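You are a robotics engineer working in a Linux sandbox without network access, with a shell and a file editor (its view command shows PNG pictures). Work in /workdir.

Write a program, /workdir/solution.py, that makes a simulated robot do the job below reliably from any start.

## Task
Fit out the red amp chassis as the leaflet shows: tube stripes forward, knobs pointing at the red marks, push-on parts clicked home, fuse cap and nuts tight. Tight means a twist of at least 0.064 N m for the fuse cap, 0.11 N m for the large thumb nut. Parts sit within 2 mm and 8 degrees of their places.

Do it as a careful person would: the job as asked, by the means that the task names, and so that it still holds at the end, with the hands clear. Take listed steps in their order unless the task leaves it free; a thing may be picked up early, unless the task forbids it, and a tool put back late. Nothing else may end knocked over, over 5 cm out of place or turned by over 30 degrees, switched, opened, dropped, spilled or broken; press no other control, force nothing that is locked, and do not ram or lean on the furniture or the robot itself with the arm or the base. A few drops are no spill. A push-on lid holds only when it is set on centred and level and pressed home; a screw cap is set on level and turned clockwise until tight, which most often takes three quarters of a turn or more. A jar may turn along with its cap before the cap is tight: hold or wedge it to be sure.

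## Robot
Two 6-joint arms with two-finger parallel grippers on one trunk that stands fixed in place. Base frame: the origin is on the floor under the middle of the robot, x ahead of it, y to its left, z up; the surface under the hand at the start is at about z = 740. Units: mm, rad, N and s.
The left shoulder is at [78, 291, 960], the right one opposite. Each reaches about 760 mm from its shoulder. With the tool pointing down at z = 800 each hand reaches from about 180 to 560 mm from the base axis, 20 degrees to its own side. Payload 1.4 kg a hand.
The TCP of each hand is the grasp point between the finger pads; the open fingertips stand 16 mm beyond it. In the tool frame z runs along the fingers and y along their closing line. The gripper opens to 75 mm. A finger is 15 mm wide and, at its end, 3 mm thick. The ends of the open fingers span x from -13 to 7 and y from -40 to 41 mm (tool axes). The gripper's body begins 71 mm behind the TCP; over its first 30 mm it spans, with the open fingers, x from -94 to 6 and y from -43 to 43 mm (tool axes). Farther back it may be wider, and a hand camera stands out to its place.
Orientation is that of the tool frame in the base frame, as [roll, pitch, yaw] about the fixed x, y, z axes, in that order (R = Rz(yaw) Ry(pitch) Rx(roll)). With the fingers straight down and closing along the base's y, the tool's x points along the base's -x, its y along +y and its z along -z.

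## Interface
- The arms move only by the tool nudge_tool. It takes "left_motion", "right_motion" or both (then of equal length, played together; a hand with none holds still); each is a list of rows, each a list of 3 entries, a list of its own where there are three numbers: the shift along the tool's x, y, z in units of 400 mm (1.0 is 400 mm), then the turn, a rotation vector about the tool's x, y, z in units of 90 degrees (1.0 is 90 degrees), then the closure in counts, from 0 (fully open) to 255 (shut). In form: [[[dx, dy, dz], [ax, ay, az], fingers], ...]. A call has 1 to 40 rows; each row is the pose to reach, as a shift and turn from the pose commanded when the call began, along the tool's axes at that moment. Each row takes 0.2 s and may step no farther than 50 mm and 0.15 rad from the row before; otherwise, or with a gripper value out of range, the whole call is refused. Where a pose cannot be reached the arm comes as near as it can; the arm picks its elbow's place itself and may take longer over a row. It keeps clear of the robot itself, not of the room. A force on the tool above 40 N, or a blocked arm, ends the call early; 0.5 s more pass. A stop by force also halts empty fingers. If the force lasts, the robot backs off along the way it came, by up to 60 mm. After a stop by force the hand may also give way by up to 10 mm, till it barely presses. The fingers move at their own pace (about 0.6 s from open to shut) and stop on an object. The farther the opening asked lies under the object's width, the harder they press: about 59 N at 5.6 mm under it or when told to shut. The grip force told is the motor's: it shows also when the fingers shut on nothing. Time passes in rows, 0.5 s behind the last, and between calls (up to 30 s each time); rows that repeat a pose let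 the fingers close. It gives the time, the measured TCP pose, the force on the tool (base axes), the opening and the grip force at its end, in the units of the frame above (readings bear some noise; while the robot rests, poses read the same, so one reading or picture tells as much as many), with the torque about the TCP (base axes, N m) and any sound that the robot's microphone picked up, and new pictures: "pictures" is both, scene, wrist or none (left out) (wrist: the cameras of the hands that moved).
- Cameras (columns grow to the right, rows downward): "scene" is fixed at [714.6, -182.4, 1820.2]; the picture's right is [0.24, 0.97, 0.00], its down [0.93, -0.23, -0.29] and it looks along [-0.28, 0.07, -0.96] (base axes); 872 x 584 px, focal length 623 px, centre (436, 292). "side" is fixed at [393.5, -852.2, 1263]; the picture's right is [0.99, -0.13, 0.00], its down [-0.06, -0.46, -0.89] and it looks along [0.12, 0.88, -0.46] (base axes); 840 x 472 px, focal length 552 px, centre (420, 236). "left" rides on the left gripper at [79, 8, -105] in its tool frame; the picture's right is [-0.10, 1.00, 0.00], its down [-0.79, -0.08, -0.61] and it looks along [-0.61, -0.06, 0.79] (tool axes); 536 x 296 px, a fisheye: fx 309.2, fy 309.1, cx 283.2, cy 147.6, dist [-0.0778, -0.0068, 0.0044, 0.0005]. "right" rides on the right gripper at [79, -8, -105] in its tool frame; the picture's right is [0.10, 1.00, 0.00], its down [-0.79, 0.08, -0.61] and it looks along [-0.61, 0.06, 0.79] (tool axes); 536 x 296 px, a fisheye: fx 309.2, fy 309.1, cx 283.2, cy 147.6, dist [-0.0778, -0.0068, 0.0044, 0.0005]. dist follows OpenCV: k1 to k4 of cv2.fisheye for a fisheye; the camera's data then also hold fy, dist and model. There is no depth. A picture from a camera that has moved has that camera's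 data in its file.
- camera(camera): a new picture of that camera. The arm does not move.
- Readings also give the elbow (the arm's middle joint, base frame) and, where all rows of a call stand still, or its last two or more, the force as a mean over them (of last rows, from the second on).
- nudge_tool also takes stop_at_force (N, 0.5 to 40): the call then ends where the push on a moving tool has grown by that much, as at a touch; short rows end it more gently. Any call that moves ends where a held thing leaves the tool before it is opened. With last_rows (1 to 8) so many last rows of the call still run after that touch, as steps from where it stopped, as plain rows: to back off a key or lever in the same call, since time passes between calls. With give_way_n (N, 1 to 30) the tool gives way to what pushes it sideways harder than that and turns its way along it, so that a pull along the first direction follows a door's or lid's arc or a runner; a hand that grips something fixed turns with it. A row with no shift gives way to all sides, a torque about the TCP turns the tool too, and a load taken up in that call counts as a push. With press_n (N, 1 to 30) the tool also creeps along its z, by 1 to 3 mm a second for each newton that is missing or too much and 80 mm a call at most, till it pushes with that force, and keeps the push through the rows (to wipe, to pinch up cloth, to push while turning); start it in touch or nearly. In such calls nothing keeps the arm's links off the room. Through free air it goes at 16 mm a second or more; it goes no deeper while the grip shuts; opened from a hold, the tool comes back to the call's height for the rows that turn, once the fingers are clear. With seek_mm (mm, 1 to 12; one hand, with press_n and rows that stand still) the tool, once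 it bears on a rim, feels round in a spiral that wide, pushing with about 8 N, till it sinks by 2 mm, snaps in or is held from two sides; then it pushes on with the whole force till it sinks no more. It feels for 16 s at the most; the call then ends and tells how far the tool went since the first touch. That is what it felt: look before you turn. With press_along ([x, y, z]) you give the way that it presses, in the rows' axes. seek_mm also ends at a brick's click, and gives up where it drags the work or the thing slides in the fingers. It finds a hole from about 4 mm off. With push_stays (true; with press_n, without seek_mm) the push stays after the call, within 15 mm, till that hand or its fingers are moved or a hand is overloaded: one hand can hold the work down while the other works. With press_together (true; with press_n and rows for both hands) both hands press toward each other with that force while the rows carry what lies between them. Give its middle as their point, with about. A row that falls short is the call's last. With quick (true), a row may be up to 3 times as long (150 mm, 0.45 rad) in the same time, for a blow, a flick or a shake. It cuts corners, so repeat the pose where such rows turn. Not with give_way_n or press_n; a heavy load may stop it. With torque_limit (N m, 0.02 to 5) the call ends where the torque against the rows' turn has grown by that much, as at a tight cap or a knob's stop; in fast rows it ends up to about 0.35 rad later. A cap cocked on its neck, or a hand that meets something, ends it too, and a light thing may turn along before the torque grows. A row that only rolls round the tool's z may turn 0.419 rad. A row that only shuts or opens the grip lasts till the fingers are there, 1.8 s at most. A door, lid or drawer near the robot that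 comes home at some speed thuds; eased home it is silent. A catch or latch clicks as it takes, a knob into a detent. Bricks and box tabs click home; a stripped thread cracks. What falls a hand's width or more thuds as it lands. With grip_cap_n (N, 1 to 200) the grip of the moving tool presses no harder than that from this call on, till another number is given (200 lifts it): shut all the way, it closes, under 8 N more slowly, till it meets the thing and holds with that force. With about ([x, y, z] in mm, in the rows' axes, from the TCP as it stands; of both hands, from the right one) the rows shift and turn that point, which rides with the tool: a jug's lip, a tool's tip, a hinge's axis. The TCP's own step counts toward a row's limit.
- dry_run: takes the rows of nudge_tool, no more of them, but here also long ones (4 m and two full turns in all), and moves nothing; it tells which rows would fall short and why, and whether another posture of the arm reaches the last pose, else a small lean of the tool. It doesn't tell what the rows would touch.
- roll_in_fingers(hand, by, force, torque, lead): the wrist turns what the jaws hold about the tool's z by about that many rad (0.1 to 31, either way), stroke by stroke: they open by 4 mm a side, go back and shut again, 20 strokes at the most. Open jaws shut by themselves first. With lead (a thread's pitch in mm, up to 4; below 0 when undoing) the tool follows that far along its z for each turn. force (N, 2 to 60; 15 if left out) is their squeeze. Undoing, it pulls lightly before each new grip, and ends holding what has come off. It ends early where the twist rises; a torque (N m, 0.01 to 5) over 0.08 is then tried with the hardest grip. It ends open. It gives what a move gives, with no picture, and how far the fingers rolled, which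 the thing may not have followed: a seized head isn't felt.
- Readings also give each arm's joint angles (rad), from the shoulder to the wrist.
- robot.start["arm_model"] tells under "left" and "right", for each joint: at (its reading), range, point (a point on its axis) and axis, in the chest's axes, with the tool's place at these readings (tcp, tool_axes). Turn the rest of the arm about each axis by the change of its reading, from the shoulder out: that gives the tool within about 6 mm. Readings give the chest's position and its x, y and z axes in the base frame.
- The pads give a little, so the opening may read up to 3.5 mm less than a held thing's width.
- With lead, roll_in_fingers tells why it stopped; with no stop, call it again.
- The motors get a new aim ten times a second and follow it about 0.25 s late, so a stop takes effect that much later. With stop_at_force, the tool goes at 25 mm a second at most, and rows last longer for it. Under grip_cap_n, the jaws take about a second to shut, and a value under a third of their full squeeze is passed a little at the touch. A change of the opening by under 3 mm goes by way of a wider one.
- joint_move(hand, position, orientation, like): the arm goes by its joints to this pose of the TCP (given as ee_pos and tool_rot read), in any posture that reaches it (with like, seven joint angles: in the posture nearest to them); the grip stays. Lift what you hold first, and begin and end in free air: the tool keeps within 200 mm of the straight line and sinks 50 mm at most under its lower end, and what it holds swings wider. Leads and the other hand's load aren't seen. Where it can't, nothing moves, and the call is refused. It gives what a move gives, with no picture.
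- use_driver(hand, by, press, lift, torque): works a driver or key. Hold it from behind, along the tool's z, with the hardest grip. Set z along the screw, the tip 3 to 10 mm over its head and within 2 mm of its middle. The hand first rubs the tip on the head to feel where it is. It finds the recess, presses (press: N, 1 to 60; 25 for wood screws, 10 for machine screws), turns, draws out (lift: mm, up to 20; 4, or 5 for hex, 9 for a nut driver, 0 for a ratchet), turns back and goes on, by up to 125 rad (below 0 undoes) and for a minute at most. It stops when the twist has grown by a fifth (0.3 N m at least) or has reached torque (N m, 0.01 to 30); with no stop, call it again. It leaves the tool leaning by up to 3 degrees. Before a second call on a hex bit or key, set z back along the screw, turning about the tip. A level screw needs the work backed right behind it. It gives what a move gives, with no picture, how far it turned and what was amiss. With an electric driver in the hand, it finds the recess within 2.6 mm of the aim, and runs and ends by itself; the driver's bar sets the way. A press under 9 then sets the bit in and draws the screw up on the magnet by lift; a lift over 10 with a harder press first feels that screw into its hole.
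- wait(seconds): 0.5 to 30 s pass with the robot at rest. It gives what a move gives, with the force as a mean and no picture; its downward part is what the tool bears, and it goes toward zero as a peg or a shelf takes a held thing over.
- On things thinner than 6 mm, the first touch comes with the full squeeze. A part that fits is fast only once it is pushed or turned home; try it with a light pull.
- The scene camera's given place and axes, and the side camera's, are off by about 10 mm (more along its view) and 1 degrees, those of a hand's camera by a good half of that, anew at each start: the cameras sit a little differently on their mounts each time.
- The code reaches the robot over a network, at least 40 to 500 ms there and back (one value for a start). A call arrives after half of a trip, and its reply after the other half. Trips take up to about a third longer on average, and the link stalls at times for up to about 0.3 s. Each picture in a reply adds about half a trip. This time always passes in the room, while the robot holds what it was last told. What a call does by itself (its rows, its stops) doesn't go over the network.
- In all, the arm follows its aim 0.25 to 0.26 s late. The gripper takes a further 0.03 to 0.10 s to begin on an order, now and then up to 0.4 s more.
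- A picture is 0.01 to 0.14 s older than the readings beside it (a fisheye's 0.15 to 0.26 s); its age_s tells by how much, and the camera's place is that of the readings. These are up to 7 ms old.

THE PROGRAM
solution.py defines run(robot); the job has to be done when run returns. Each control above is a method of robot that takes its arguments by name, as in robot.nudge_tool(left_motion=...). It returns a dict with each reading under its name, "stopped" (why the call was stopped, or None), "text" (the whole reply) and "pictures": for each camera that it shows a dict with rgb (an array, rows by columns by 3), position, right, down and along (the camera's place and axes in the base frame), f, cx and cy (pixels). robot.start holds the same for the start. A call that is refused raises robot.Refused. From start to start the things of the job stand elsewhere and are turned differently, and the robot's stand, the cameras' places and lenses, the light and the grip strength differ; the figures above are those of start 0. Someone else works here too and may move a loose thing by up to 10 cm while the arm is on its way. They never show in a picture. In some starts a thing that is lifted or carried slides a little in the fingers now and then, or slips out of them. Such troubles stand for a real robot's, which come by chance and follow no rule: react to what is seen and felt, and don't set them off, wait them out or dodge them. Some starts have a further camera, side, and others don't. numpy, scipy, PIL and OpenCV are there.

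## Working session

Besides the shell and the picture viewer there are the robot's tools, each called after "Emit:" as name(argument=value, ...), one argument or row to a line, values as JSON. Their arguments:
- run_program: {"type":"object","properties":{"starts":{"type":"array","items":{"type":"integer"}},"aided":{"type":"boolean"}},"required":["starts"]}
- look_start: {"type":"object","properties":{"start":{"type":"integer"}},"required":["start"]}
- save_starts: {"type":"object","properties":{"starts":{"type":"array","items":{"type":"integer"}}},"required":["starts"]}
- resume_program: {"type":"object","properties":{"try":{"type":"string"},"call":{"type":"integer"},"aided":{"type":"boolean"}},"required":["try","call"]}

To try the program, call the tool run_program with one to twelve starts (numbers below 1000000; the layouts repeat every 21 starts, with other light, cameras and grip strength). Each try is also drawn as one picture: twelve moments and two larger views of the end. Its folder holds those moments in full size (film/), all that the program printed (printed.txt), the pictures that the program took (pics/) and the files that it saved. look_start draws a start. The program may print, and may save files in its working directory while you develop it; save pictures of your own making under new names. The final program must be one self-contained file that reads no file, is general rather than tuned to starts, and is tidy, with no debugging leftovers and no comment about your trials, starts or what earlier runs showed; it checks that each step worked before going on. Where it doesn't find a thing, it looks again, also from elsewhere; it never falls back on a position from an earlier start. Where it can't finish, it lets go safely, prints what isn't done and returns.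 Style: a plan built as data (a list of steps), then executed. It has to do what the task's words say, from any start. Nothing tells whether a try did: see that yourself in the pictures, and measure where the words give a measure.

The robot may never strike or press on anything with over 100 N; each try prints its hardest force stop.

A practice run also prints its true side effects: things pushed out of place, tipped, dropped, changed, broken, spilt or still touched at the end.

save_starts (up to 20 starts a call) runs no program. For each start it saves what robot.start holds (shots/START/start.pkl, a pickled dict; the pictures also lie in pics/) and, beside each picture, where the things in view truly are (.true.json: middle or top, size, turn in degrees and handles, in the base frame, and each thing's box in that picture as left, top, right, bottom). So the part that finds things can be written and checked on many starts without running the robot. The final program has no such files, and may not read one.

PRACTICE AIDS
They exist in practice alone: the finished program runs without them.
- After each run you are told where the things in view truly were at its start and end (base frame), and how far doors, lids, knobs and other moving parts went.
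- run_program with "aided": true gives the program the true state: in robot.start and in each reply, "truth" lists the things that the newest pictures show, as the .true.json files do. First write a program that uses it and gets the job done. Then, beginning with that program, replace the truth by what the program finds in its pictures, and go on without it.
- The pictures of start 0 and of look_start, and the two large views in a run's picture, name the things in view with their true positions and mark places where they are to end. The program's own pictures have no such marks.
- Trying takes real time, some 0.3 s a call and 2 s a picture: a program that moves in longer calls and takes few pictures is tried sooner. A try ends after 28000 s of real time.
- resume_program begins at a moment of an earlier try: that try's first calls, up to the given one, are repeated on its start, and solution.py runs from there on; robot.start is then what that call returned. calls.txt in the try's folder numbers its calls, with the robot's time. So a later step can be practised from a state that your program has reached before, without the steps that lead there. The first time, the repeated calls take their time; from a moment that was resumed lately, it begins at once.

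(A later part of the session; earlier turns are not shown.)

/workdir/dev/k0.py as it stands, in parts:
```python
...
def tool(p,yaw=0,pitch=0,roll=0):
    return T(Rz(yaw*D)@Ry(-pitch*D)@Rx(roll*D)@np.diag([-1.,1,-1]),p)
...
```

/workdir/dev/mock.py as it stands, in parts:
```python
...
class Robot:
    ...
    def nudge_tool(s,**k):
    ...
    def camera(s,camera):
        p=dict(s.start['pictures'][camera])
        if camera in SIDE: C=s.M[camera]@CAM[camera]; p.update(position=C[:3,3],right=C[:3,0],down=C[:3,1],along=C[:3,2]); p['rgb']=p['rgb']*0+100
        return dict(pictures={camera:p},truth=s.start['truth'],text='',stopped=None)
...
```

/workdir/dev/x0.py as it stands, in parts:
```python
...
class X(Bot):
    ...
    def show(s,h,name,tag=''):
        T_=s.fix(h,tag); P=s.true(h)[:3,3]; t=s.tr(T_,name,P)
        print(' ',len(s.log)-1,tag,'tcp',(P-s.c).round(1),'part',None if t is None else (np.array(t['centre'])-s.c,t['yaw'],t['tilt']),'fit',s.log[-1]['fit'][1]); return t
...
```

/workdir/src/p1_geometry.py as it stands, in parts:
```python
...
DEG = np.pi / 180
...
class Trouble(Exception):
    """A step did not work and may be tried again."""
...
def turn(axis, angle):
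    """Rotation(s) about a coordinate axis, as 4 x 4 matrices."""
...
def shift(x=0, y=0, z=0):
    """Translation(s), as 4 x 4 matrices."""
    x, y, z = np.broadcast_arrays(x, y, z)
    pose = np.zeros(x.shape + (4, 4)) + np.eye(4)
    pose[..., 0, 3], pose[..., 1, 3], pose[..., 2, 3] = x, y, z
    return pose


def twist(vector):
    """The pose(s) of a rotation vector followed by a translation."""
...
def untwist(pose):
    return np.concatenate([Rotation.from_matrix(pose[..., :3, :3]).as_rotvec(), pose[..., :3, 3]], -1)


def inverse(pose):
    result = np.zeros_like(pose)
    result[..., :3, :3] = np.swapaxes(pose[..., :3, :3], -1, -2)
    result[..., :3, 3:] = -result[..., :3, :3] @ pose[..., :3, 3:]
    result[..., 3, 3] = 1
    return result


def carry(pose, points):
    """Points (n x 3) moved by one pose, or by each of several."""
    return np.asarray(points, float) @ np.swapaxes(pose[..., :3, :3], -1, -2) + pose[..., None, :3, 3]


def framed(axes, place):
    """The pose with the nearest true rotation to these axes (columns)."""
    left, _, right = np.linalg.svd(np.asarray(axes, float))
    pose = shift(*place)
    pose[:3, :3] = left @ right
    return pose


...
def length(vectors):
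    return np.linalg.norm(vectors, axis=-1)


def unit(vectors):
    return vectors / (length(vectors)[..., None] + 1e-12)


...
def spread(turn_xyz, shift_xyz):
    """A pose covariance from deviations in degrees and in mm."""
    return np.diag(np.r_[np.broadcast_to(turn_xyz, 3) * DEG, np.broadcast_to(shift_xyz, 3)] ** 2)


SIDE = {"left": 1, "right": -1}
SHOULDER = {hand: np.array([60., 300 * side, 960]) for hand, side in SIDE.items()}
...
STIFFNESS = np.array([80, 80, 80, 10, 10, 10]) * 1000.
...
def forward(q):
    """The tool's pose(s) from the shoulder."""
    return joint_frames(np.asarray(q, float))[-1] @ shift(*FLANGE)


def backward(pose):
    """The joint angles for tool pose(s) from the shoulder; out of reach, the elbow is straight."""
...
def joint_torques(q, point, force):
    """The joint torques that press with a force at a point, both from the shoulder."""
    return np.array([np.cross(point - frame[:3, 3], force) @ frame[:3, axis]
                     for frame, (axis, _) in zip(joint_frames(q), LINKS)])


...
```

```bash
cd /workdir; sed -i 's/^LOWEST = .*/LOWEST = np.array([-2.5, -1.5, 0.04, -1.535, -1.535, -2.059])/; s/^HIGHEST = .*/HIGHEST = np.array([2.5, 2.05, 3.0, 1.535, 1.535, 2.059])/' src/p1_geometry.py
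cat > src/p2_pictures.py <<'E'
# ---------------------------------------------------------------- pictures and edge fitting

COLOURS = dict(red=(110, 35, 28), cream=(190, 175, 115), white=(205, 190, 150), board=(85, 88, 88),
               ring=(175, 115, 58), wood=(185, 150, 90), black=(25, 22, 18), mark=(190, 40, 25),
               ink=(90, 80, 55), shade=(60, 35, 22), bark=(110, 70, 32), hole=(45, 28, 15),
               finger=(45, 42, 32), behind=(150, 130, 90))
POINT, TANGENT, INWARD, CONTRAST, WIDTH = slice(0, 3), slice(3, 6), slice(6, 9), slice(9, 12), 12


def tone(rgb):
    return np.log(np.asarray(rgb, np.float32) + 12)


def edges(points, tangent, inward, inside=None, outside=None, width=0):
    """Samples of a step between two colours (any two, if none is named) or, with a width, of a line."""
    points = np.atleast_2d(points)
    samples = np.zeros((len(points), 13))
    samples[:, POINT], samples[:, TANGENT], samples[:, INWARD], samples[:, WIDTH] = points, tangent, inward, width
    if inside:
        samples[:, CONTRAST] = tone(COLOURS[inside]) - tone(COLOURS[outside])
    return samples


def straight(start, end, inward, inside=None, outside=None, step=8, width=0):
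    start, way = np.array(start, float), np.subtract(end, start)
    count = max(1, round(length(way) / step))
    return edges(start + (np.arange(count)[:, None] + .5) / count * way, unit(way), inward, inside, outside, width)


def spokes(count, first=0):
    angles = first + np.arange(count) * 2 * np.pi / count
    return np.c_[np.cos(angles), np.sin(angles), np.zeros(count)]


def circle(centre, radius, inside=None, outside=None, count=20):
    out = spokes(count)
    return edges(centre + radius * out, np.cross([0, 0, 1], out), -out, inside, outside)


def sample(image, pixels):
    grid = pixels.reshape(-1, 2).astype(np.float32)
    grid = np.pad(grid, ((0, -len(grid) % 512), (0, 0))).reshape(-1, 512, 2)
    if not len(grid):
        return np.zeros(pixels.shape[:-1] + image.shape[2:], np.float32)
    values = cv2.remap(image, grid, None, cv2.INTER_LINEAR, borderMode=cv2.BORDER_REPLICATE)
    return values.reshape((-1,) + image.shape[2:])[:pixels.size // 2].reshape(pixels.shape[:-1] + image.shape[2:])


class Picture:
    """One picture, its lens and the present estimate of its camera's pose."""

    def __init__(self, data):
        self.rgb, self.focal, self.fisheye = data["rgb"], data["f"], data.get("dist")
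        self.centre = np.array([data["cx"], data["cy"]])
        self.told = framed(np.transpose([data["right"], data["down"], data["along"]]), data["position"])
        self.size = np.array(self.rgb.shape[1::-1])
        self.sharp = cv2.GaussianBlur(tone(self.rgb), (0, 0), .6)
        self.soft = cv2.GaussianBlur(tone(self.rgb), (0, 0), 2)
        self.covered = np.zeros(self.rgb.shape[:2], np.uint8)
        self.assume(self.told, spread(1, 12))

    def assume(self, pose, cov):
        self.pose, self.cov = self.guess, self.guess_cov = pose, cov

    def project(self, points):
        """The pixels of points given in the camera's frame."""
        if self.fisheye is None:
            return points[..., :2] / np.maximum(points[..., 2:], 1) * self.focal + self.centre
        radius = np.hypot(points[..., 0], points[..., 1]) + 1e-9
        angle = np.arctan2(radius, points[..., 2])
        return points[..., :2] * (self.focal * angle * self.bending(angle) / radius)[..., None] + self.centre

    def bending(self, angle):
        return np.polyval([*self.fisheye[::-1], 1], np.minimum(angle ** 2, 2.5))

    def pixels(self, points):
        return self.project((np.asarray(points, float) - self.pose[:3, 3]) @ self.pose[:3, :3])

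    def rays(self, pixels):
        flat = (np.asarray(pixels, float) - self.centre) / self.focal
        radius = length(flat) + 1e-12
        angle = np.arctan(radius)
        if self.fisheye is not None:
            for _ in range(8):
                angle = radius / self.bending(angle)
        rays = np.concatenate([flat * (np.sin(angle) / radius)[..., None], np.cos(angle)[..., None]], -1)
        return rays @ self.pose[:3, :3].T

    def hits(self, pixels, height):
        rays = self.rays(pixels)
        return self.pose[:3, 3] + rays * (height - self.pose[2, 3]) / np.minimum(rays[..., 2:], -1e-3)

    def shows(self, pixels):
        inside = ((pixels > 3) & (pixels < self.size - 4)).all(-1)
        index = np.clip(pixels, 0, self.size - 1).astype(int)
        return inside & (self.covered[index[..., 1], index[..., 0]] == 0)

    def trace(self, samples, seen):
        """For edge samples under the pose(s) seen from the camera: pixel, inward normal, pixels per mm."""
        here, ahead, inward = (self.project(carry(seen, samples[:, POINT] + step))
                               for step in (0, .2 * samples[:, TANGENT], .2 * samples[:, INWARD]))
        normal = unit((ahead - here)[..., ::-1] * [-1, 1])
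        scale = (normal * (inward - here)).sum(-1) * 5
        return here, normal * np.sign(scale)[..., None], np.abs(scale)

    def match(self, samples, seen, reach):
        """The likeliest edge within reach pixels across each sample: its pixel, normal and weight."""
        here, normal, scale = self.trace(samples, seen)
        steps = np.arange(-reach - 4, reach + 4.01, .5)
        profile = sample(self.sharp, here[:, None] + steps[:, None] * normal[:, None])
        size = length(samples[:, CONTRAST])[:, None]
        value = (profile * samples[:, None, CONTRAST]).sum(-1) / np.maximum(size, .01) ** 2
        narrow = value[:, 8:-8] - (value[:, 4:-12] + value[:, 12:-4]) / 2
        broad = (value[:, 7:-9] + value[:, 8:-8] + value[:, 9:-7]) / 3 - (value[:, :-16] + value[:, 16:]) / 2
        span = (samples[:, WIDTH] * scale)[:, None]
        response = np.select([size == 0, span == 0, span < 2.2],
                             [length(profile[:, 10:-6] - profile[:, 6:-10]), value[:, 10:-6] - value[:, 6:-10], narrow],
                             broad)
        steps, before, middle, after = steps[9:-9], response[:, :-2], response[:, 1:-1], response[:, 2:]
        merit = np.where((middle >= before) & (middle > after),
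                         np.minimum(middle, .5) * (1 - .5 * (steps / reach) ** 2), -1)
        best = np.arange(len(samples)), merit.argmax(1)
        before, middle, after = before[best], middle[best], after[best]
        offset = steps[best[1]] + np.clip(.25 * (before - after) / np.minimum(before - 2 * middle + after, -1e-6), -.5, .5)
        return here + offset[:, None] * normal, normal, np.where(merit[best] > .06, np.minimum(middle / .3, 1), 0)

    def agreement(self, samples, seen):
        """How well step edges fit under each of many poses, forgiving a few pixels."""
        here, normal, _ = self.trace(samples, seen)
        contrast = samples[:, CONTRAST] / (length(samples[:, CONTRAST])[:, None] ** 2 + 1e-9)
        step = sample(self.soft, here + 3 * normal) - sample(self.soft, here - 3 * normal)
        return (np.clip((step * contrast).sum(-1), 0, .7) * self.shows(here)).sum(-1)

    def evidence(self):
        """What this picture alone says of its camera: a pose and the information on it."""
        gain = np.linalg.inv(self.cov)
        information = gain - np.linalg.inv(self.guess_cov) + np.linalg.inv(spread(20, 100))
        offset = np.linalg.solve(information, gain @ untwist(inverse(self.guess) @ self.pose))
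        return self.guess @ twist(offset), information


@dataclass(eq=False)
class Body:
    """A rigid thing: its shape, its pose and the covariance of that pose in its own axes."""
    shape: object
    pose: np.ndarray
    cov: np.ndarray


def adjust(picture, bodies, reaches=(6, 4, 3, 2, 2), hidden=None):
    """Fit the camera and the bodies to the picture's edges. Gives (samples, samples that fit) per body."""
    members = [picture] + bodies
    priors = [picture.guess] + [body.pose for body in bodies]
    gains = [np.linalg.inv(cov) for cov in [picture.guess_cov] + [body.cov for body in bodies]]
    blocks = [slice(6 * k, 6 * k + 6) for k in range(len(members))]
    for reach in reaches:
        matches = []
        for body in bodies:
            seen = inverse(picture.pose) @ body.pose
            samples = body.shape.outline(inverse(seen)[:3, 3])
            here, _, scale = picture.trace(samples, seen)
            samples = samples[picture.shows(here) & (scale > .1) & (carry(seen, samples[:, POINT])[:, 2] > 20)]
            if hidden:
                samples = samples[~hidden(carry(body.pose, samples[:, POINT]), picture.pose[:3, 3], body)]
            matches.append((samples[:, POINT], *picture.match(samples, seen, reach)))
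        for _ in range(3):
            system, pull, counts = np.zeros((6 * len(members),) * 2), np.zeros(6 * len(members)), []
            for member, prior, gain, block in zip(members, priors, gains, blocks):
                system[block, block] = gain
                pull[block] = gain @ untwist(inverse(prior) @ member.pose)
            for body, (points, found, normal, weight), block in zip(bodies, matches, blocks[1:]):
                seen = inverse(picture.pose) @ body.pose
                local = carry(seen, points)
                misses = ((picture.project(local + np.eye(4, 3, -1)[:, None] * .01) - found) * normal).sum(-1)
                miss, slope = misses[0], (misses[1:] - misses[0]).T / .01
                rows = np.zeros((len(points), len(pull)))
                rows[:, :6] = -np.c_[np.cross(local, slope), slope]
                rows[:, block] = np.c_[np.cross(points, slope @ seen[:3, :3]), slope @ seen[:3, :3]]
                trust = weight / (1 + (miss / (.25 * reach)) ** 2) / (.45 * reach) ** 2
                system += rows.T @ (rows * trust[:, None])
                pull += rows.T @ (trust * miss)
                counts.append((len(points), float((weight * (np.abs(miss) < 1)).sum())))
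            change = -np.linalg.solve(system, pull)
            for member, block in zip(members, blocks):
                member.pose = member.pose @ twist(change[block])
    cov = np.linalg.inv(system)
    for member, block in zip(members, blocks):
        member.cov = cov[block, block]
    return counts


def grid(*axes):
    return np.stack(np.meshgrid(*axes, indexing="ij"), -1).reshape(-1, len(axes))


def aim_roughly(picture, bodies, swing, roll):
    """Turn the camera's estimate by up to swing and roll degrees to where the bodies' edges fit best."""
    steps = np.arange(-swing * DEG, swing * DEG, 4 / picture.focal)
    turns = twist(grid(steps, steps, np.arange(-roll, roll + .1, 1.5) * DEG, [0], [0], [0]))
    score = np.zeros(len(turns))
    for body in bodies:
        seen = inverse(picture.pose) @ body.pose
        samples = body.shape.outline(inverse(seen)[:3, 3])
        samples = samples[(samples[:, WIDTH] == 0) & (carry(seen, samples[:, POINT])[:, 2] > 20)][::2]
        for first in range(0, len(turns), 1000):
            score[first:first + 1000] += picture.agreement(samples, inverse(turns[first:first + 1000]) @ seen)
    picture.pose = picture.pose @ turns[score.argmax()]
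E
cat > src/p3_shapes.py <<'E'
# ---------------------------------------------------------------- shapes

TABLE, BOARD, DECK = 740., 749., 807.5
TUBE_ROW, PANEL_ROW = -10., -68.
NOVALS, OCTALS, SHAFTS, POSTS = (138., 90.), (8., -46., -103.), (110., 50., -10.), (48., -153.)
LAMP, FUSE_HOLDER = -76., -136.
BIG_RINGS, SMALL_RINGS = [(50, -235), (50, -310), (-25, -310)], [(30, 300), (30, 235)]
FUSE_STAND, JEWEL_RING, NUT_PINS = (-25, -235), (-100, -300), [(-160, -200), (-160, -260)]


def box(x0, x1, y0, y1, z0, z1):
    """A solid: its middle, its half sizes along x and y, a radius added to those, its half height."""
    return [(x0 + x1) / 2, (y0 + y1) / 2, (z0 + z1) / 2, abs(x1 - x0) / 2, abs(y1 - y0) / 2, 0, (z1 - z0) / 2]


def post(x, y, radius, z0, z1):
    return [x, y, (z0 + z1) / 2, 0, 0, radius, (z1 - z0) / 2]


@dataclass(eq=False)
class Fixture:
    """A shape whose edges are the same from every side."""
    samples: np.ndarray
    solids: list

    def outline(self, eye):
        return self.samples


def chassis_shape():
    parts = [straight((x, -160, DECK), (x, 160, DECK), (way, 0, 0), "cream", "red") for x, way in ((-94, 1), (-41.5, -1))]
    parts += [straight((-90, side * 165.2, DECK), (-46, side * 165.2, DECK), (0, -side, 0), "cream", "red", 4) for side in (1, -1)]
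    parts += [circle((TUBE_ROW, y, 822.2), 16.8, "white", "shade") for y in OCTALS[:2]]
    parts += [circle((TUBE_ROW, y, 819.2), 11.85, "white", "shade") for y in NOVALS]
    for y in OCTALS:
        parts.append(np.delete(circle((TUBE_ROW, y, 822.2), 3.6, "black", "white", 8), 4, 0))
        parts += [edges((TUBE_ROW, y, 822.2) + 8.73 * spokes(8, np.pi / 8), np.eye(3)[k], np.eye(3)[1 - k], "ink", "white", 1.2)
                  for k in (0, 1)]
    for y in OCTALS + NOVALS:
        parts.append(straight((-29, y, DECK), (-35, y, DECK), (0, 1, 0), "white", "red", 2, 1.6))
        parts.append(edges((-37.2 if y in OCTALS else -34.3, y, DECK), (0, 1, 0), (1, 0, 0), "white", "red"))
    for y in SHAFTS:
        out = turn(Z, np.r_[-5:0, 1:6] * 26.8 * DEG)[:, :3, X]
        parts.append(edges((PANEL_ROW, y, DECK) + 20 * out, out, np.cross([0, 0, 1], out), "ink", "cream", .4))
        parts += [straight((-42.6, y + side * 3.6, DECK), (-47, y + side * 1.1, DECK), (0, -side, 0), "mark", "cream", 2.5)
                  for side in (1, -1)]
    solids = [box(-95, 95, -170, 170, BOARD, DECK), box(36, 90, -147, -53, DECK, 872), box(40, 86, -38, 32, DECK, 858),
              post(66, 100, 18, DECK, 855), post(PANEL_ROW, LAMP, 9, DECK, 815), post(PANEL_ROW, FUSE_HOLDER, 9, DECK, 825)]
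    solids += [post(TUBE_ROW, y, 17, DECK, 822) for y in OCTALS] + [post(TUBE_ROW, y, 12, DECK, 819) for y in NOVALS]
    solids += [post(PANEL_ROW, y, 3, DECK, 820) for y in SHAFTS]
    solids += [post(TUBE_ROW, y, radius, DECK, top) for y in POSTS for radius, top in ((5, 920), (2.5, 933))]
    return Fixture(np.vstack(parts), solids)


def board_shape():
    parts = [straight((x, -355, BOARD), (x, 355, BOARD), (way, 0, 0), "board", "wood", 15) for x, way in ((-210, 1), (110, -1))]
    parts += [straight((-205, side * 360, BOARD), (105, side * 360, BOARD), (0, -side, 0), "board", "wood", 12) for side in (1, -1)]
    solids = [box(-210, 110, -360, 360, TABLE - 20, BOARD), box(-258, 500, -800, 800, TABLE - 40, TABLE),
              box(15, 290, -700, -470, TABLE, 850), box(15, 290, 490, 720, TABLE, 850), box(60, 135, -455, -380, TABLE, 800),
              post(*FUSE_STAND, 8.5, BOARD, 761), post(*JEWEL_RING, 9, BOARD, 758)]
    solids += [post(*place, 2.5, BOARD, 754) for place in NUT_PINS]
    solids += [box(-196, -138, side * 55, side * 65, BOARD, 761) for side in (1, -1)]
    for places, outer, inner, top in ((BIG_RINGS, 18.9, 10, 767), (SMALL_RINGS, 13.8, 6.7, 761)):
        for place in places:
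            parts += [circle((*place, top), inner, "hole", "ring", 12), circle((*place, top), outer, "ring", "bark", 12)]
            solids.append(post(*place, outer, BOARD, top))
    return Fixture(np.vstack(parts), solids)


@dataclass(eq=False)
class Kind:
    """A kind of part. Its profile lists (z, radius, material from there up) from the bottom."""
    name: str
    profile: list
    band: tuple           # between these heights the fingers may hold it
    width: float          # how wide it is there
    keyed: bool = False   # whether its turn about its axis matters
    squeeze: float = 45

    def __post_init__(self):
        self.levels, self.radii = np.array([entry[:2] for entry in self.profile], float).T
        self.height, self.radius = self.levels[-1], self.radii.max()
        self.solids = [post(0, 0, max(r0, r1), z0, z1)
                       for (z0, r0, _), (z1, r1, _) in zip(self.profile, self.profile[1:]) if z1 > z0 + .5]


PREAMP = Kind("preamp tube", [(0, 0, "pins"), (0, 5.5, "pins"), (9, 5.5, "glass"), (9, 10.5, "glass"), (46, 10.5, "chrome"),
                              (52, 7, "chrome"), (56, 0, None)], (12, 46), 21, True)
POWER = Kind("power tube", [(0, 0, "pins"), (0, 9, "pins"), (15, 9, "black"), (15, 16, "black"), (34, 16, "black"),
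                            (34, 14.5, "glass"), (72, 14.5, "chrome"), (80, 11.5, "chrome"), (85, 0, None)], (36, 72), 29, True)
RECTIFIER = Kind("rectifier", [(0, 0, "pins"), (0, 9, "pins"), (15, 9, "brown"), (15, 16, "brown"), (35, 16, "glass"),
                               (70, 18.5, "glass"), (90, 12, "chrome"), (100, 10, "chrome"), (105, 0, None)], (55, 75), 37, True)
SHIELD = Kind("shield", [(0, 0, "black"), (0, 13.5, "silver"), (66, 13.5, "silver"), (66, 0, None)], (8, 66), 27)
KNOB = Kind("knob", [(0, 0, "black"), (0, 10.5, "black"), (10.5, 10.5, "black"), (10.5, 5, "black"), (20, 5, "black"),
                     (20, 0, None)], (0, 10.5), 21, True)
FUSE = Kind("fuse", [(0, 0, "chrome"), (0, 3.1, "chrome"), (32, 3.1, "chrome"), (32, 0, None)], (19, 32), 6.2)
JEWEL = Kind("jewel", [(0, 0, "chrome"), (0, 4, "chrome"), (7, 4, "chrome"), (7, 8.5, "chrome"), (15, 8.5, "green"),
                       (19, 0, None)], (7, 15), 17)
CAP = Kind("fuse cap", [(0, 0, "black"), (0, 9.5, "black"), (23, 9.5, "black"), (23, 0, None)], (4, 23), 19)
NUT = Kind("thumb nut", [(0, 0, "brass"), (0, 5, "brass"), (3, 5, "brass"), (3, 10, "brass"), (11, 10, "brass"),
                         (11, 0, None)], (3, 11), 20)
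GUARD = Kind("guard", [(0, 0, "silver"), (0, 24, "silver"), (11, 24, "silver"), (11, 0, None)], (0, 11), 48, True)
GUARD.solids = [box(-24, 24, -114, 114, 0, 11)]
KNOB.solids.append(box(-14, 16, -5.5, 5.5, 10.5, 20))
E
cat > src/p4_world.py <<'E'
# ---------------------------------------------------------------- the world and its free room

PAD = np.array([(6, 16), (-7, 16), (-38, -28), (-75, -47), (-94, -53), (-94, -71), (6, -71)], np.float32)
CAMERA = {hand: framed([[-.0975 * side, -.787, -.6092], [.9952, -.0771 * side, -.0597 * side], [0, -.6121, .7908]],
                       (79.2, 7.74 * side, -105.2)) for hand, side in SIDE.items()}


def finger_thickness(z):
    return np.interp(z, (-49.4, -11, 16), (23.5, 7.7, 2.9))


def hand_balls(inner, outer):
    """Balls (x, y, z, radius) round a hand whose fingers move between two openings; the radii hold a margin."""
    rim = []
    for start, end in zip(PAD, np.roll(PAD, -1, 0)):
        step = 6 if min(start[1], end[1]) > -30 else 13
        rim += list(np.linspace(start, end, int(length(end - start) / step) + 1, endpoint=False))
    rim += [(6, 10), (6, 4), (6, -8), (-5, 0), (-15, -15), (-10, -32), (-25, -45), (-50, -55)]
    balls = [(x, side * y, z, .6 + (16 - z) / 30) for x, z in rim for side in (1, -1)
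             for y in (inner / 2, outer / 2 + finger_thickness(z))]
    balls += [(x, y, -86, 20) for x in np.linspace(-80, -8, 4) for y in np.linspace(-30, 30, 3)]
    balls += [(x, 0, -114, 12) for x in (10, 30, 50)]
    return np.array(balls + [(83, 0, -108, 25), (-44, 0, -120, 36), (-44, 0, -175, 60)])


def part_balls(kind, held):
    """Balls that fill a part held at a pose in the tool's frame."""
    balls = []
    for x, y, z, half_x, half_y, radius, half_z in kind.solids:
        size = min(half_x + radius, half_y + radius, max(half_z, 4))
        spans = [max(half - size, 0) for half in (half_x + radius, half_y + radius, half_z)]
        steps = [np.linspace(-span, span, int(np.ceil(span / max(size, 6))) + 1) for span in spans]
        balls += [(*centre, size) for centre in carry(held, grid(*steps) + (x, y, z))]
    return np.array(balls)


class Solids:
    """The solids of some bodies, to measure distances to."""

    def __init__(self, bodies):
        pairs = [(body.pose @ shift(*solid[:3]), solid[3:]) for body in bodies for solid in body.shape.solids]
        self.frames = np.array([inverse(pose) for pose, _ in pairs], np.float32).reshape(-1, 4, 4)
        self.sizes = np.array([size for _, size in pairs], np.float32).reshape(-1, 4)

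    @staticmethod
    def gap(points, frame, size):
        x, y, z = np.abs(frame[:3, :3] @ points.T + frame[:3, 3:])
        x, y, z = x - size[0], y - size[1], z - size[3]
        flat = np.hypot(np.maximum(x, 0), np.maximum(y, 0)) + np.minimum(np.maximum(x, y), 0) - size[2]
        return np.hypot(np.maximum(flat, 0), np.maximum(z, 0)) + np.minimum(np.maximum(flat, z), 0)

    def distance(self, points):
        flat = np.reshape(points, (-1, 3)).astype(np.float32)
        nearest = np.full(len(flat), 999, np.float32)
        for frame, size in zip(self.frames, self.sizes):
            np.minimum(nearest, self.gap(flat, frame, size), out=nearest)
        return nearest.reshape(np.shape(points)[:-1])

    def clearance(self, poses, balls, enough=25):
        """For each pose, the least gap between the balls and the solids, up to enough."""
        least = np.full(len(poses), float(enough))
        cells = np.unique(np.floor(balls[:, :3] / 45), axis=0, return_inverse=True)[1].ravel()
        for group in (balls[cells == cell] for cell in range(cells.max() + 1)):
            middle = group[:, :3].mean(0)
            extent = (length(group[:, :3] - middle) + group[:, 3]).max()
            centres = carry(poses, middle[None])[:, 0].astype(np.float32)
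            points = carry(poses, group[:, :3]).astype(np.float32)
            for frame, size in zip(self.frames, self.sizes):
                near = np.flatnonzero((self.gap(centres, frame, size) < extent + least) & (least > -8))
                if len(near):
                    gaps = self.gap(points[near].reshape(-1, 3), frame, size).reshape(len(near), -1) - group[:, 3]
                    least[near] = np.minimum(least[near], gaps.min(1))
        return least


@dataclass(eq=False)
class Part(Body):
    fitted: bool = False


class World:
    """What is known of the bench."""

    def __init__(self):
        self.base = np.eye(4)
        self.board = Body(board_shape(), np.eye(4), spread(1e-3, 1e-2))
        self.chassis = Body(chassis_shape(), np.eye(4), spread((1e-3, 1e-3, 5), (30, 30, 1e-2)))
        trunk = [box(-80, 166, -432, 432, 800, 863)] + [post(*place[:2], 62, 860, 1200) for place in SHOULDER.values()]
        self.trunk = Body(Fixture(np.zeros((0, 13)), trunk), np.eye(4), np.eye(6))
        self.others = []
        self.parts = []

    def solids(self, but=()):
        bodies = [self.board, self.chassis, self.trunk, *self.others, *self.parts]
        return Solids([body for body in bodies if body not in but])

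    def hidden(self, points, eye, body):
        """Which points of a body have something else between them and the eye."""
        solids = self.solids(but=[body, self.trunk, *self.others] if isinstance(body, Part) else [self.trunk, *self.others])
        ways, along, blocked = unit(eye - points), np.full(len(points), 4.), np.zeros(len(points), bool)
        for _ in range(14):
            gap = solids.distance(points + ways * along[:, None])
            blocked |= gap < -.5
            along = np.minimum(along + np.maximum(gap, 0) + 3, length(eye - points))
        return blocked


def floor_under(place):
    return BOARD if -210 < place[0] < 110 and abs(place[1]) < 360 else TABLE
E
cat > src/p5_arm.py <<'E'
# ---------------------------------------------------------------- the arms

SHAKE = np.array([1, 1, -1.3, 1.5, 2, 3]) * DEG
SHAKE_DECAY = np.array([.6, -.5, .4, -.3, .23, -.16, .1, -.06, 0])
POSTURE_ERROR = spread(.25, 1.2)
ARM_ERRORS = np.r_[[3 * DEG] * 6, 30, 30, 3]
OPEN = 75


def finger_edges(opening):
    samples = []
    for side in (1, -1):
        corners = np.array([(6, 23.2, -49.4), (6, 7.3, -11), (6, 2.55, 16), (6, 0, 16), (-6.9, 0, 16), (-38, 0, -28)])
        corners = (corners + (0, opening / 2 + .33, 0)) * (1, side, 1)
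        for first, inward, step in ((0, (0, -side, 0), 4), (1, (0, -side, 0), 3.4), (2, (0, 0, -1), .9),
                                    (3, (0, side, 0), 4), (4, (1, 0, 0), 4)):
            samples.append(straight(corners[first], corners[first + 1], inward, "finger", "behind", step))
    return np.vstack(samples)


class Arm:
    """One arm. Its joint angles are the true ones: the readings plus offsets that the pictures show."""

    def __init__(self, robot, hand, world):
        self.robot, self.hand, self.world, self.side = robot, hand, world, SIDE[hand]
        self.reading = robot.start
        self.command = self.read_pose()
        self.closure = round(255 * (1 - min(self.opening, OPEN) / OPEN))
        self.errors = np.zeros(15)
        self.finger_mount, self.mount_cov = CAMERA[hand], spread(.4, 5)
        self.sightings = []
        self.local = np.eye(4)
        self.bias = np.zeros(6)
        self.aim = self.joints()
        self.part = self.held = None
        self.sounds = []

    # -- where it is

    def read_pose(self):
        axes = Rotation.from_euler("xyz", self.reading[self.hand + "_tool_rot"]).as_matrix()
        return framed(axes, self.reading[self.hand + "_ee_pos"] - SHOULDER[self.hand])

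    @property
    def opening(self):
        return self.reading[self.hand + "_opening"]

    @property
    def mount(self):
        return self.finger_mount @ twist(self.errors[9:])

    def root(self, errors=None):
        return self.world.base @ shift(*SHOULDER[self.hand] + (self.errors if errors is None else errors)[6:9])

    def joints(self):
        return backward(self.read_pose()) + self.errors[:6]

    def pose_at(self, q):
        return self.local @ self.root() @ forward(q)

    def pose(self):
        return self.pose_at(self.joints())

    def solve(self, poses):
        return backward(inverse(self.local @ self.root()) @ poses)

    def leeway(self, q):
        return np.minimum(leeway(q), leeway(q - self.errors[:6]))

    # -- its camera

    def picture(self):
        """A new picture, with the camera where the joints put it and the fingers masked."""
        picture = Picture(self.robot.camera(camera=self.hand)["pictures"][self.hand])
        picture.read = backward(shift(*-SHOULDER[self.hand]) @ picture.told @ inverse(CAMERA[self.hand]))
        picture.assume(self.root() @ forward(picture.read + self.errors[:6]) @ self.mount, POSTURE_ERROR)
        self.cover_fingers(picture)
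        return picture

    def cover_fingers(self, picture):
        half = self.opening / 2
        pieces = [[(x, y, -71) for x in (-94, 8) for y in np.linspace(-45, 45, 7)] + [(8, y, -101) for y in (-45, 0, 45)]]
        for side in (1, -1):
            for corners in (PAD[[0, 1, 2, 6]], PAD[2:]):
                rim = np.linspace(corners, np.roll(corners, -1, 0), 6).reshape(-1, 2)
                pieces.append([(x, side * (half + y), z) for x, z in rim for y in (0, finger_thickness(z))])
        for piece in pieces:
            pixels = picture.project(carry(inverse(self.mount), piece))
            cv2.fillConvexPoly(picture.covered, cv2.convexHull(np.round(pixels).astype(np.int32)), 1)
        picture.covered = cv2.dilate(picture.covered, np.ones((7, 7), np.uint8))

    def find_mount(self):
        """Find how the camera sits on the hand from the outline of the open fingers."""
        picture = Picture(self.robot.camera(camera=self.hand)["pictures"][self.hand])
        fingers = Body(Fixture(finger_edges(self.opening), []), np.eye(4), spread(1e-3, 1e-2))
        picture.assume(CAMERA[self.hand], spread(.4, 6))
        steps = np.arange(-15, 15.1, 1.5)
        mounts = CAMERA[self.hand] @ shift(*grid(steps, steps, np.arange(-21, 22, 3)).T)
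        picture.pose = mounts[picture.agreement(fingers.shape.samples, inverse(mounts)).argmax()]
        [(count, good)] = adjust(picture, [fingers])
        if good < .3 * count:
            raise Trouble(f"the {self.hand} fingers are not clear in the picture")
        self.finger_mount, self.mount_cov = picture.pose, picture.cov + spread(.05, .3)

    def learn(self, picture):
        """Refit the arm's errors with one more picture whose camera pose has been measured."""
        pose, information = picture.evidence()
        weight = np.linalg.inv(np.linalg.cholesky(np.linalg.inv(information) + POSTURE_ERROR))
        self.sightings.append((picture.read, pose, weight))
        reads, poses, weights = (np.array(column) for column in zip(*self.sightings))
        mount_weight = np.linalg.inv(np.linalg.cholesky(self.mount_cov))

        def misses(errors):
            cameras = self.root(errors) @ forward(reads + errors[:6]) @ self.finger_mount @ twist(errors[9:])
            seen = weights @ untwist(inverse(cameras) @ poses)[..., None]
            return np.r_[seen.ravel(), errors[:9] / ARM_ERRORS, mount_weight @ errors[9:]]

        before = self.errors
        self.errors = least_squares(misses, before, loss="soft_l1", f_scale=2, x_scale="jac").x
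        self.aim = self.aim + (self.errors - before)[:6]

    def anchor(self, picture):
        """Until the next long move, take the hand to be where this picture shows it."""
        self.local = picture.pose @ inverse(self.root() @ forward(picture.read + self.errors[:6]) @ self.mount)

    # -- moving it

    def take(self, reply):
        self.reading = reply
        self.sounds += re.findall(r"heard: (.*)", reply["text"])
        if reply["stopped"]:
            self.command, self.bias = self.read_pose(), np.zeros(6)
            self.aim = self.joints()
            raise (Trouble if "force" in reply["stopped"] or not self.part else Slipped)(reply["stopped"])

    def send(self, rows, push=0, **options):
        """Go through rows of joint angles, 0.2 s each; push is added to them to press with."""
        rows = np.reshape(rows, (-1, 6))
        poses = [self.command]
        for pose in forward(rows + push + self.bias - self.errors[:6]):
            step = untwist(inverse(poses[-1]) @ pose)
            count = int(max(length(step[:3]) / .14, length(step[3:]) / 48)) + 1
            poses += list(poses[-1] @ twist(np.linspace(0, step, count + 1)[1:-1])) + [pose]
        for first in range(1, len(poses), 40):
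            batch = np.array(poses[first:first + 40])
            motion = [[(step[3:] / 400).tolist(), (step[:3] / (90 * DEG)).tolist(), self.closure]
                      for step in untwist(inverse(self.command) @ batch)]
            self.command, self.aim = batch[-1], rows[-1]
            self.take(self.robot.nudge_tool(**{self.hand + "_motion": motion}, pictures="none", **options))

    def synchronise(self):
        """Make the commanded pose a known one."""
        position, angles = self.reading[self.hand + "_ee_pos"], self.reading[self.hand + "_tool_rot"]
        self.command = self.read_pose()
        try:
            self.take(self.robot.joint_move(hand=self.hand, position=list(position), orientation=list(angles)))
        except self.robot.Refused:
            self.send(self.aim + SHAKE_DECAY[:, None] * SHAKE)
            self.command = self.read_pose()
        self.aim = backward(self.command) + self.errors[:6]

    def follow(self, path, speed=40):
        """Go along a dense path of joint angles, at up to speed mm a row, starting and stopping gently."""
        poses = forward(path)
        steps = untwist(inverse(poses[:-1]) @ poses[1:])
        way = np.r_[0, np.cumsum(np.maximum(length(steps[:, 3:]), 330 * length(steps[:, :3])) + 1e-6)]
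        marks = np.linspace(0, way[-1], 200)
        pace = np.minimum(speed, 3 + np.sqrt(14 * np.minimum(marks, way[-1] - marks)))
        clock = np.r_[0, np.cumsum(np.diff(marks) / pace[1:])]
        stops = np.interp(np.linspace(0, clock[-1], int(clock[-1]) + 2)[1:], clock, marks)
        self.send(np.transpose([np.interp(stops, way, angles) for angles in path.T]))

    def line(self, start, end):
        """The joint angles along a straight line of the tool."""
        step = untwist(inverse(start) @ end)
        count = int(max(length(step[3:]) / 5, length(step[:3]) / .03)) + 2
        return self.solve(start @ twist(np.linspace(0, step, count)))

    def slide(self, *poses, speed=12):
        """Move the tool in straight lines through poses."""
        poses = [self.pose_at(self.aim), *poses]
        self.follow(np.vstack([self.line(*pair) for pair in zip(poses, poses[1:])]), speed)

    def settle(self, pose, tolerance=.5):
        """Come to rest on a pose, shaking the friction out of the joints."""
        q = self.solve(pose)
        for _ in range(3):
            self.send(q + SHAKE_DECAY[:, None] * SHAKE)
            miss = untwist(inverse(self.pose()) @ pose)
            if length(miss[3:]) < tolerance and length(miss[:3]) < .5 * DEG:
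                break
            self.bias += np.clip(.85 * (q - self.joints()), -DEG, DEG)

    def pressing(self, q, point, force):
        """What to add to the joint angles q for the hand to press down at a point without moving."""
        root = inverse(self.local @ self.root())
        return joint_torques(q, carry(root, [point])[0], root[:3, :3] @ (0, 0, -force)) / STIFFNESS

    def open_to(self, opening, push=0):
        self.closure = int(np.clip(255 * (1 - opening / OPEN), 0, 255))
        self.send(self.aim, push, grip_cap_n=200)

    def shut(self, squeeze, push=0):
        self.closure = 255
        self.send([self.aim] * 3, push, grip_cap_n=squeeze)
E
```

```text
(no output)
```

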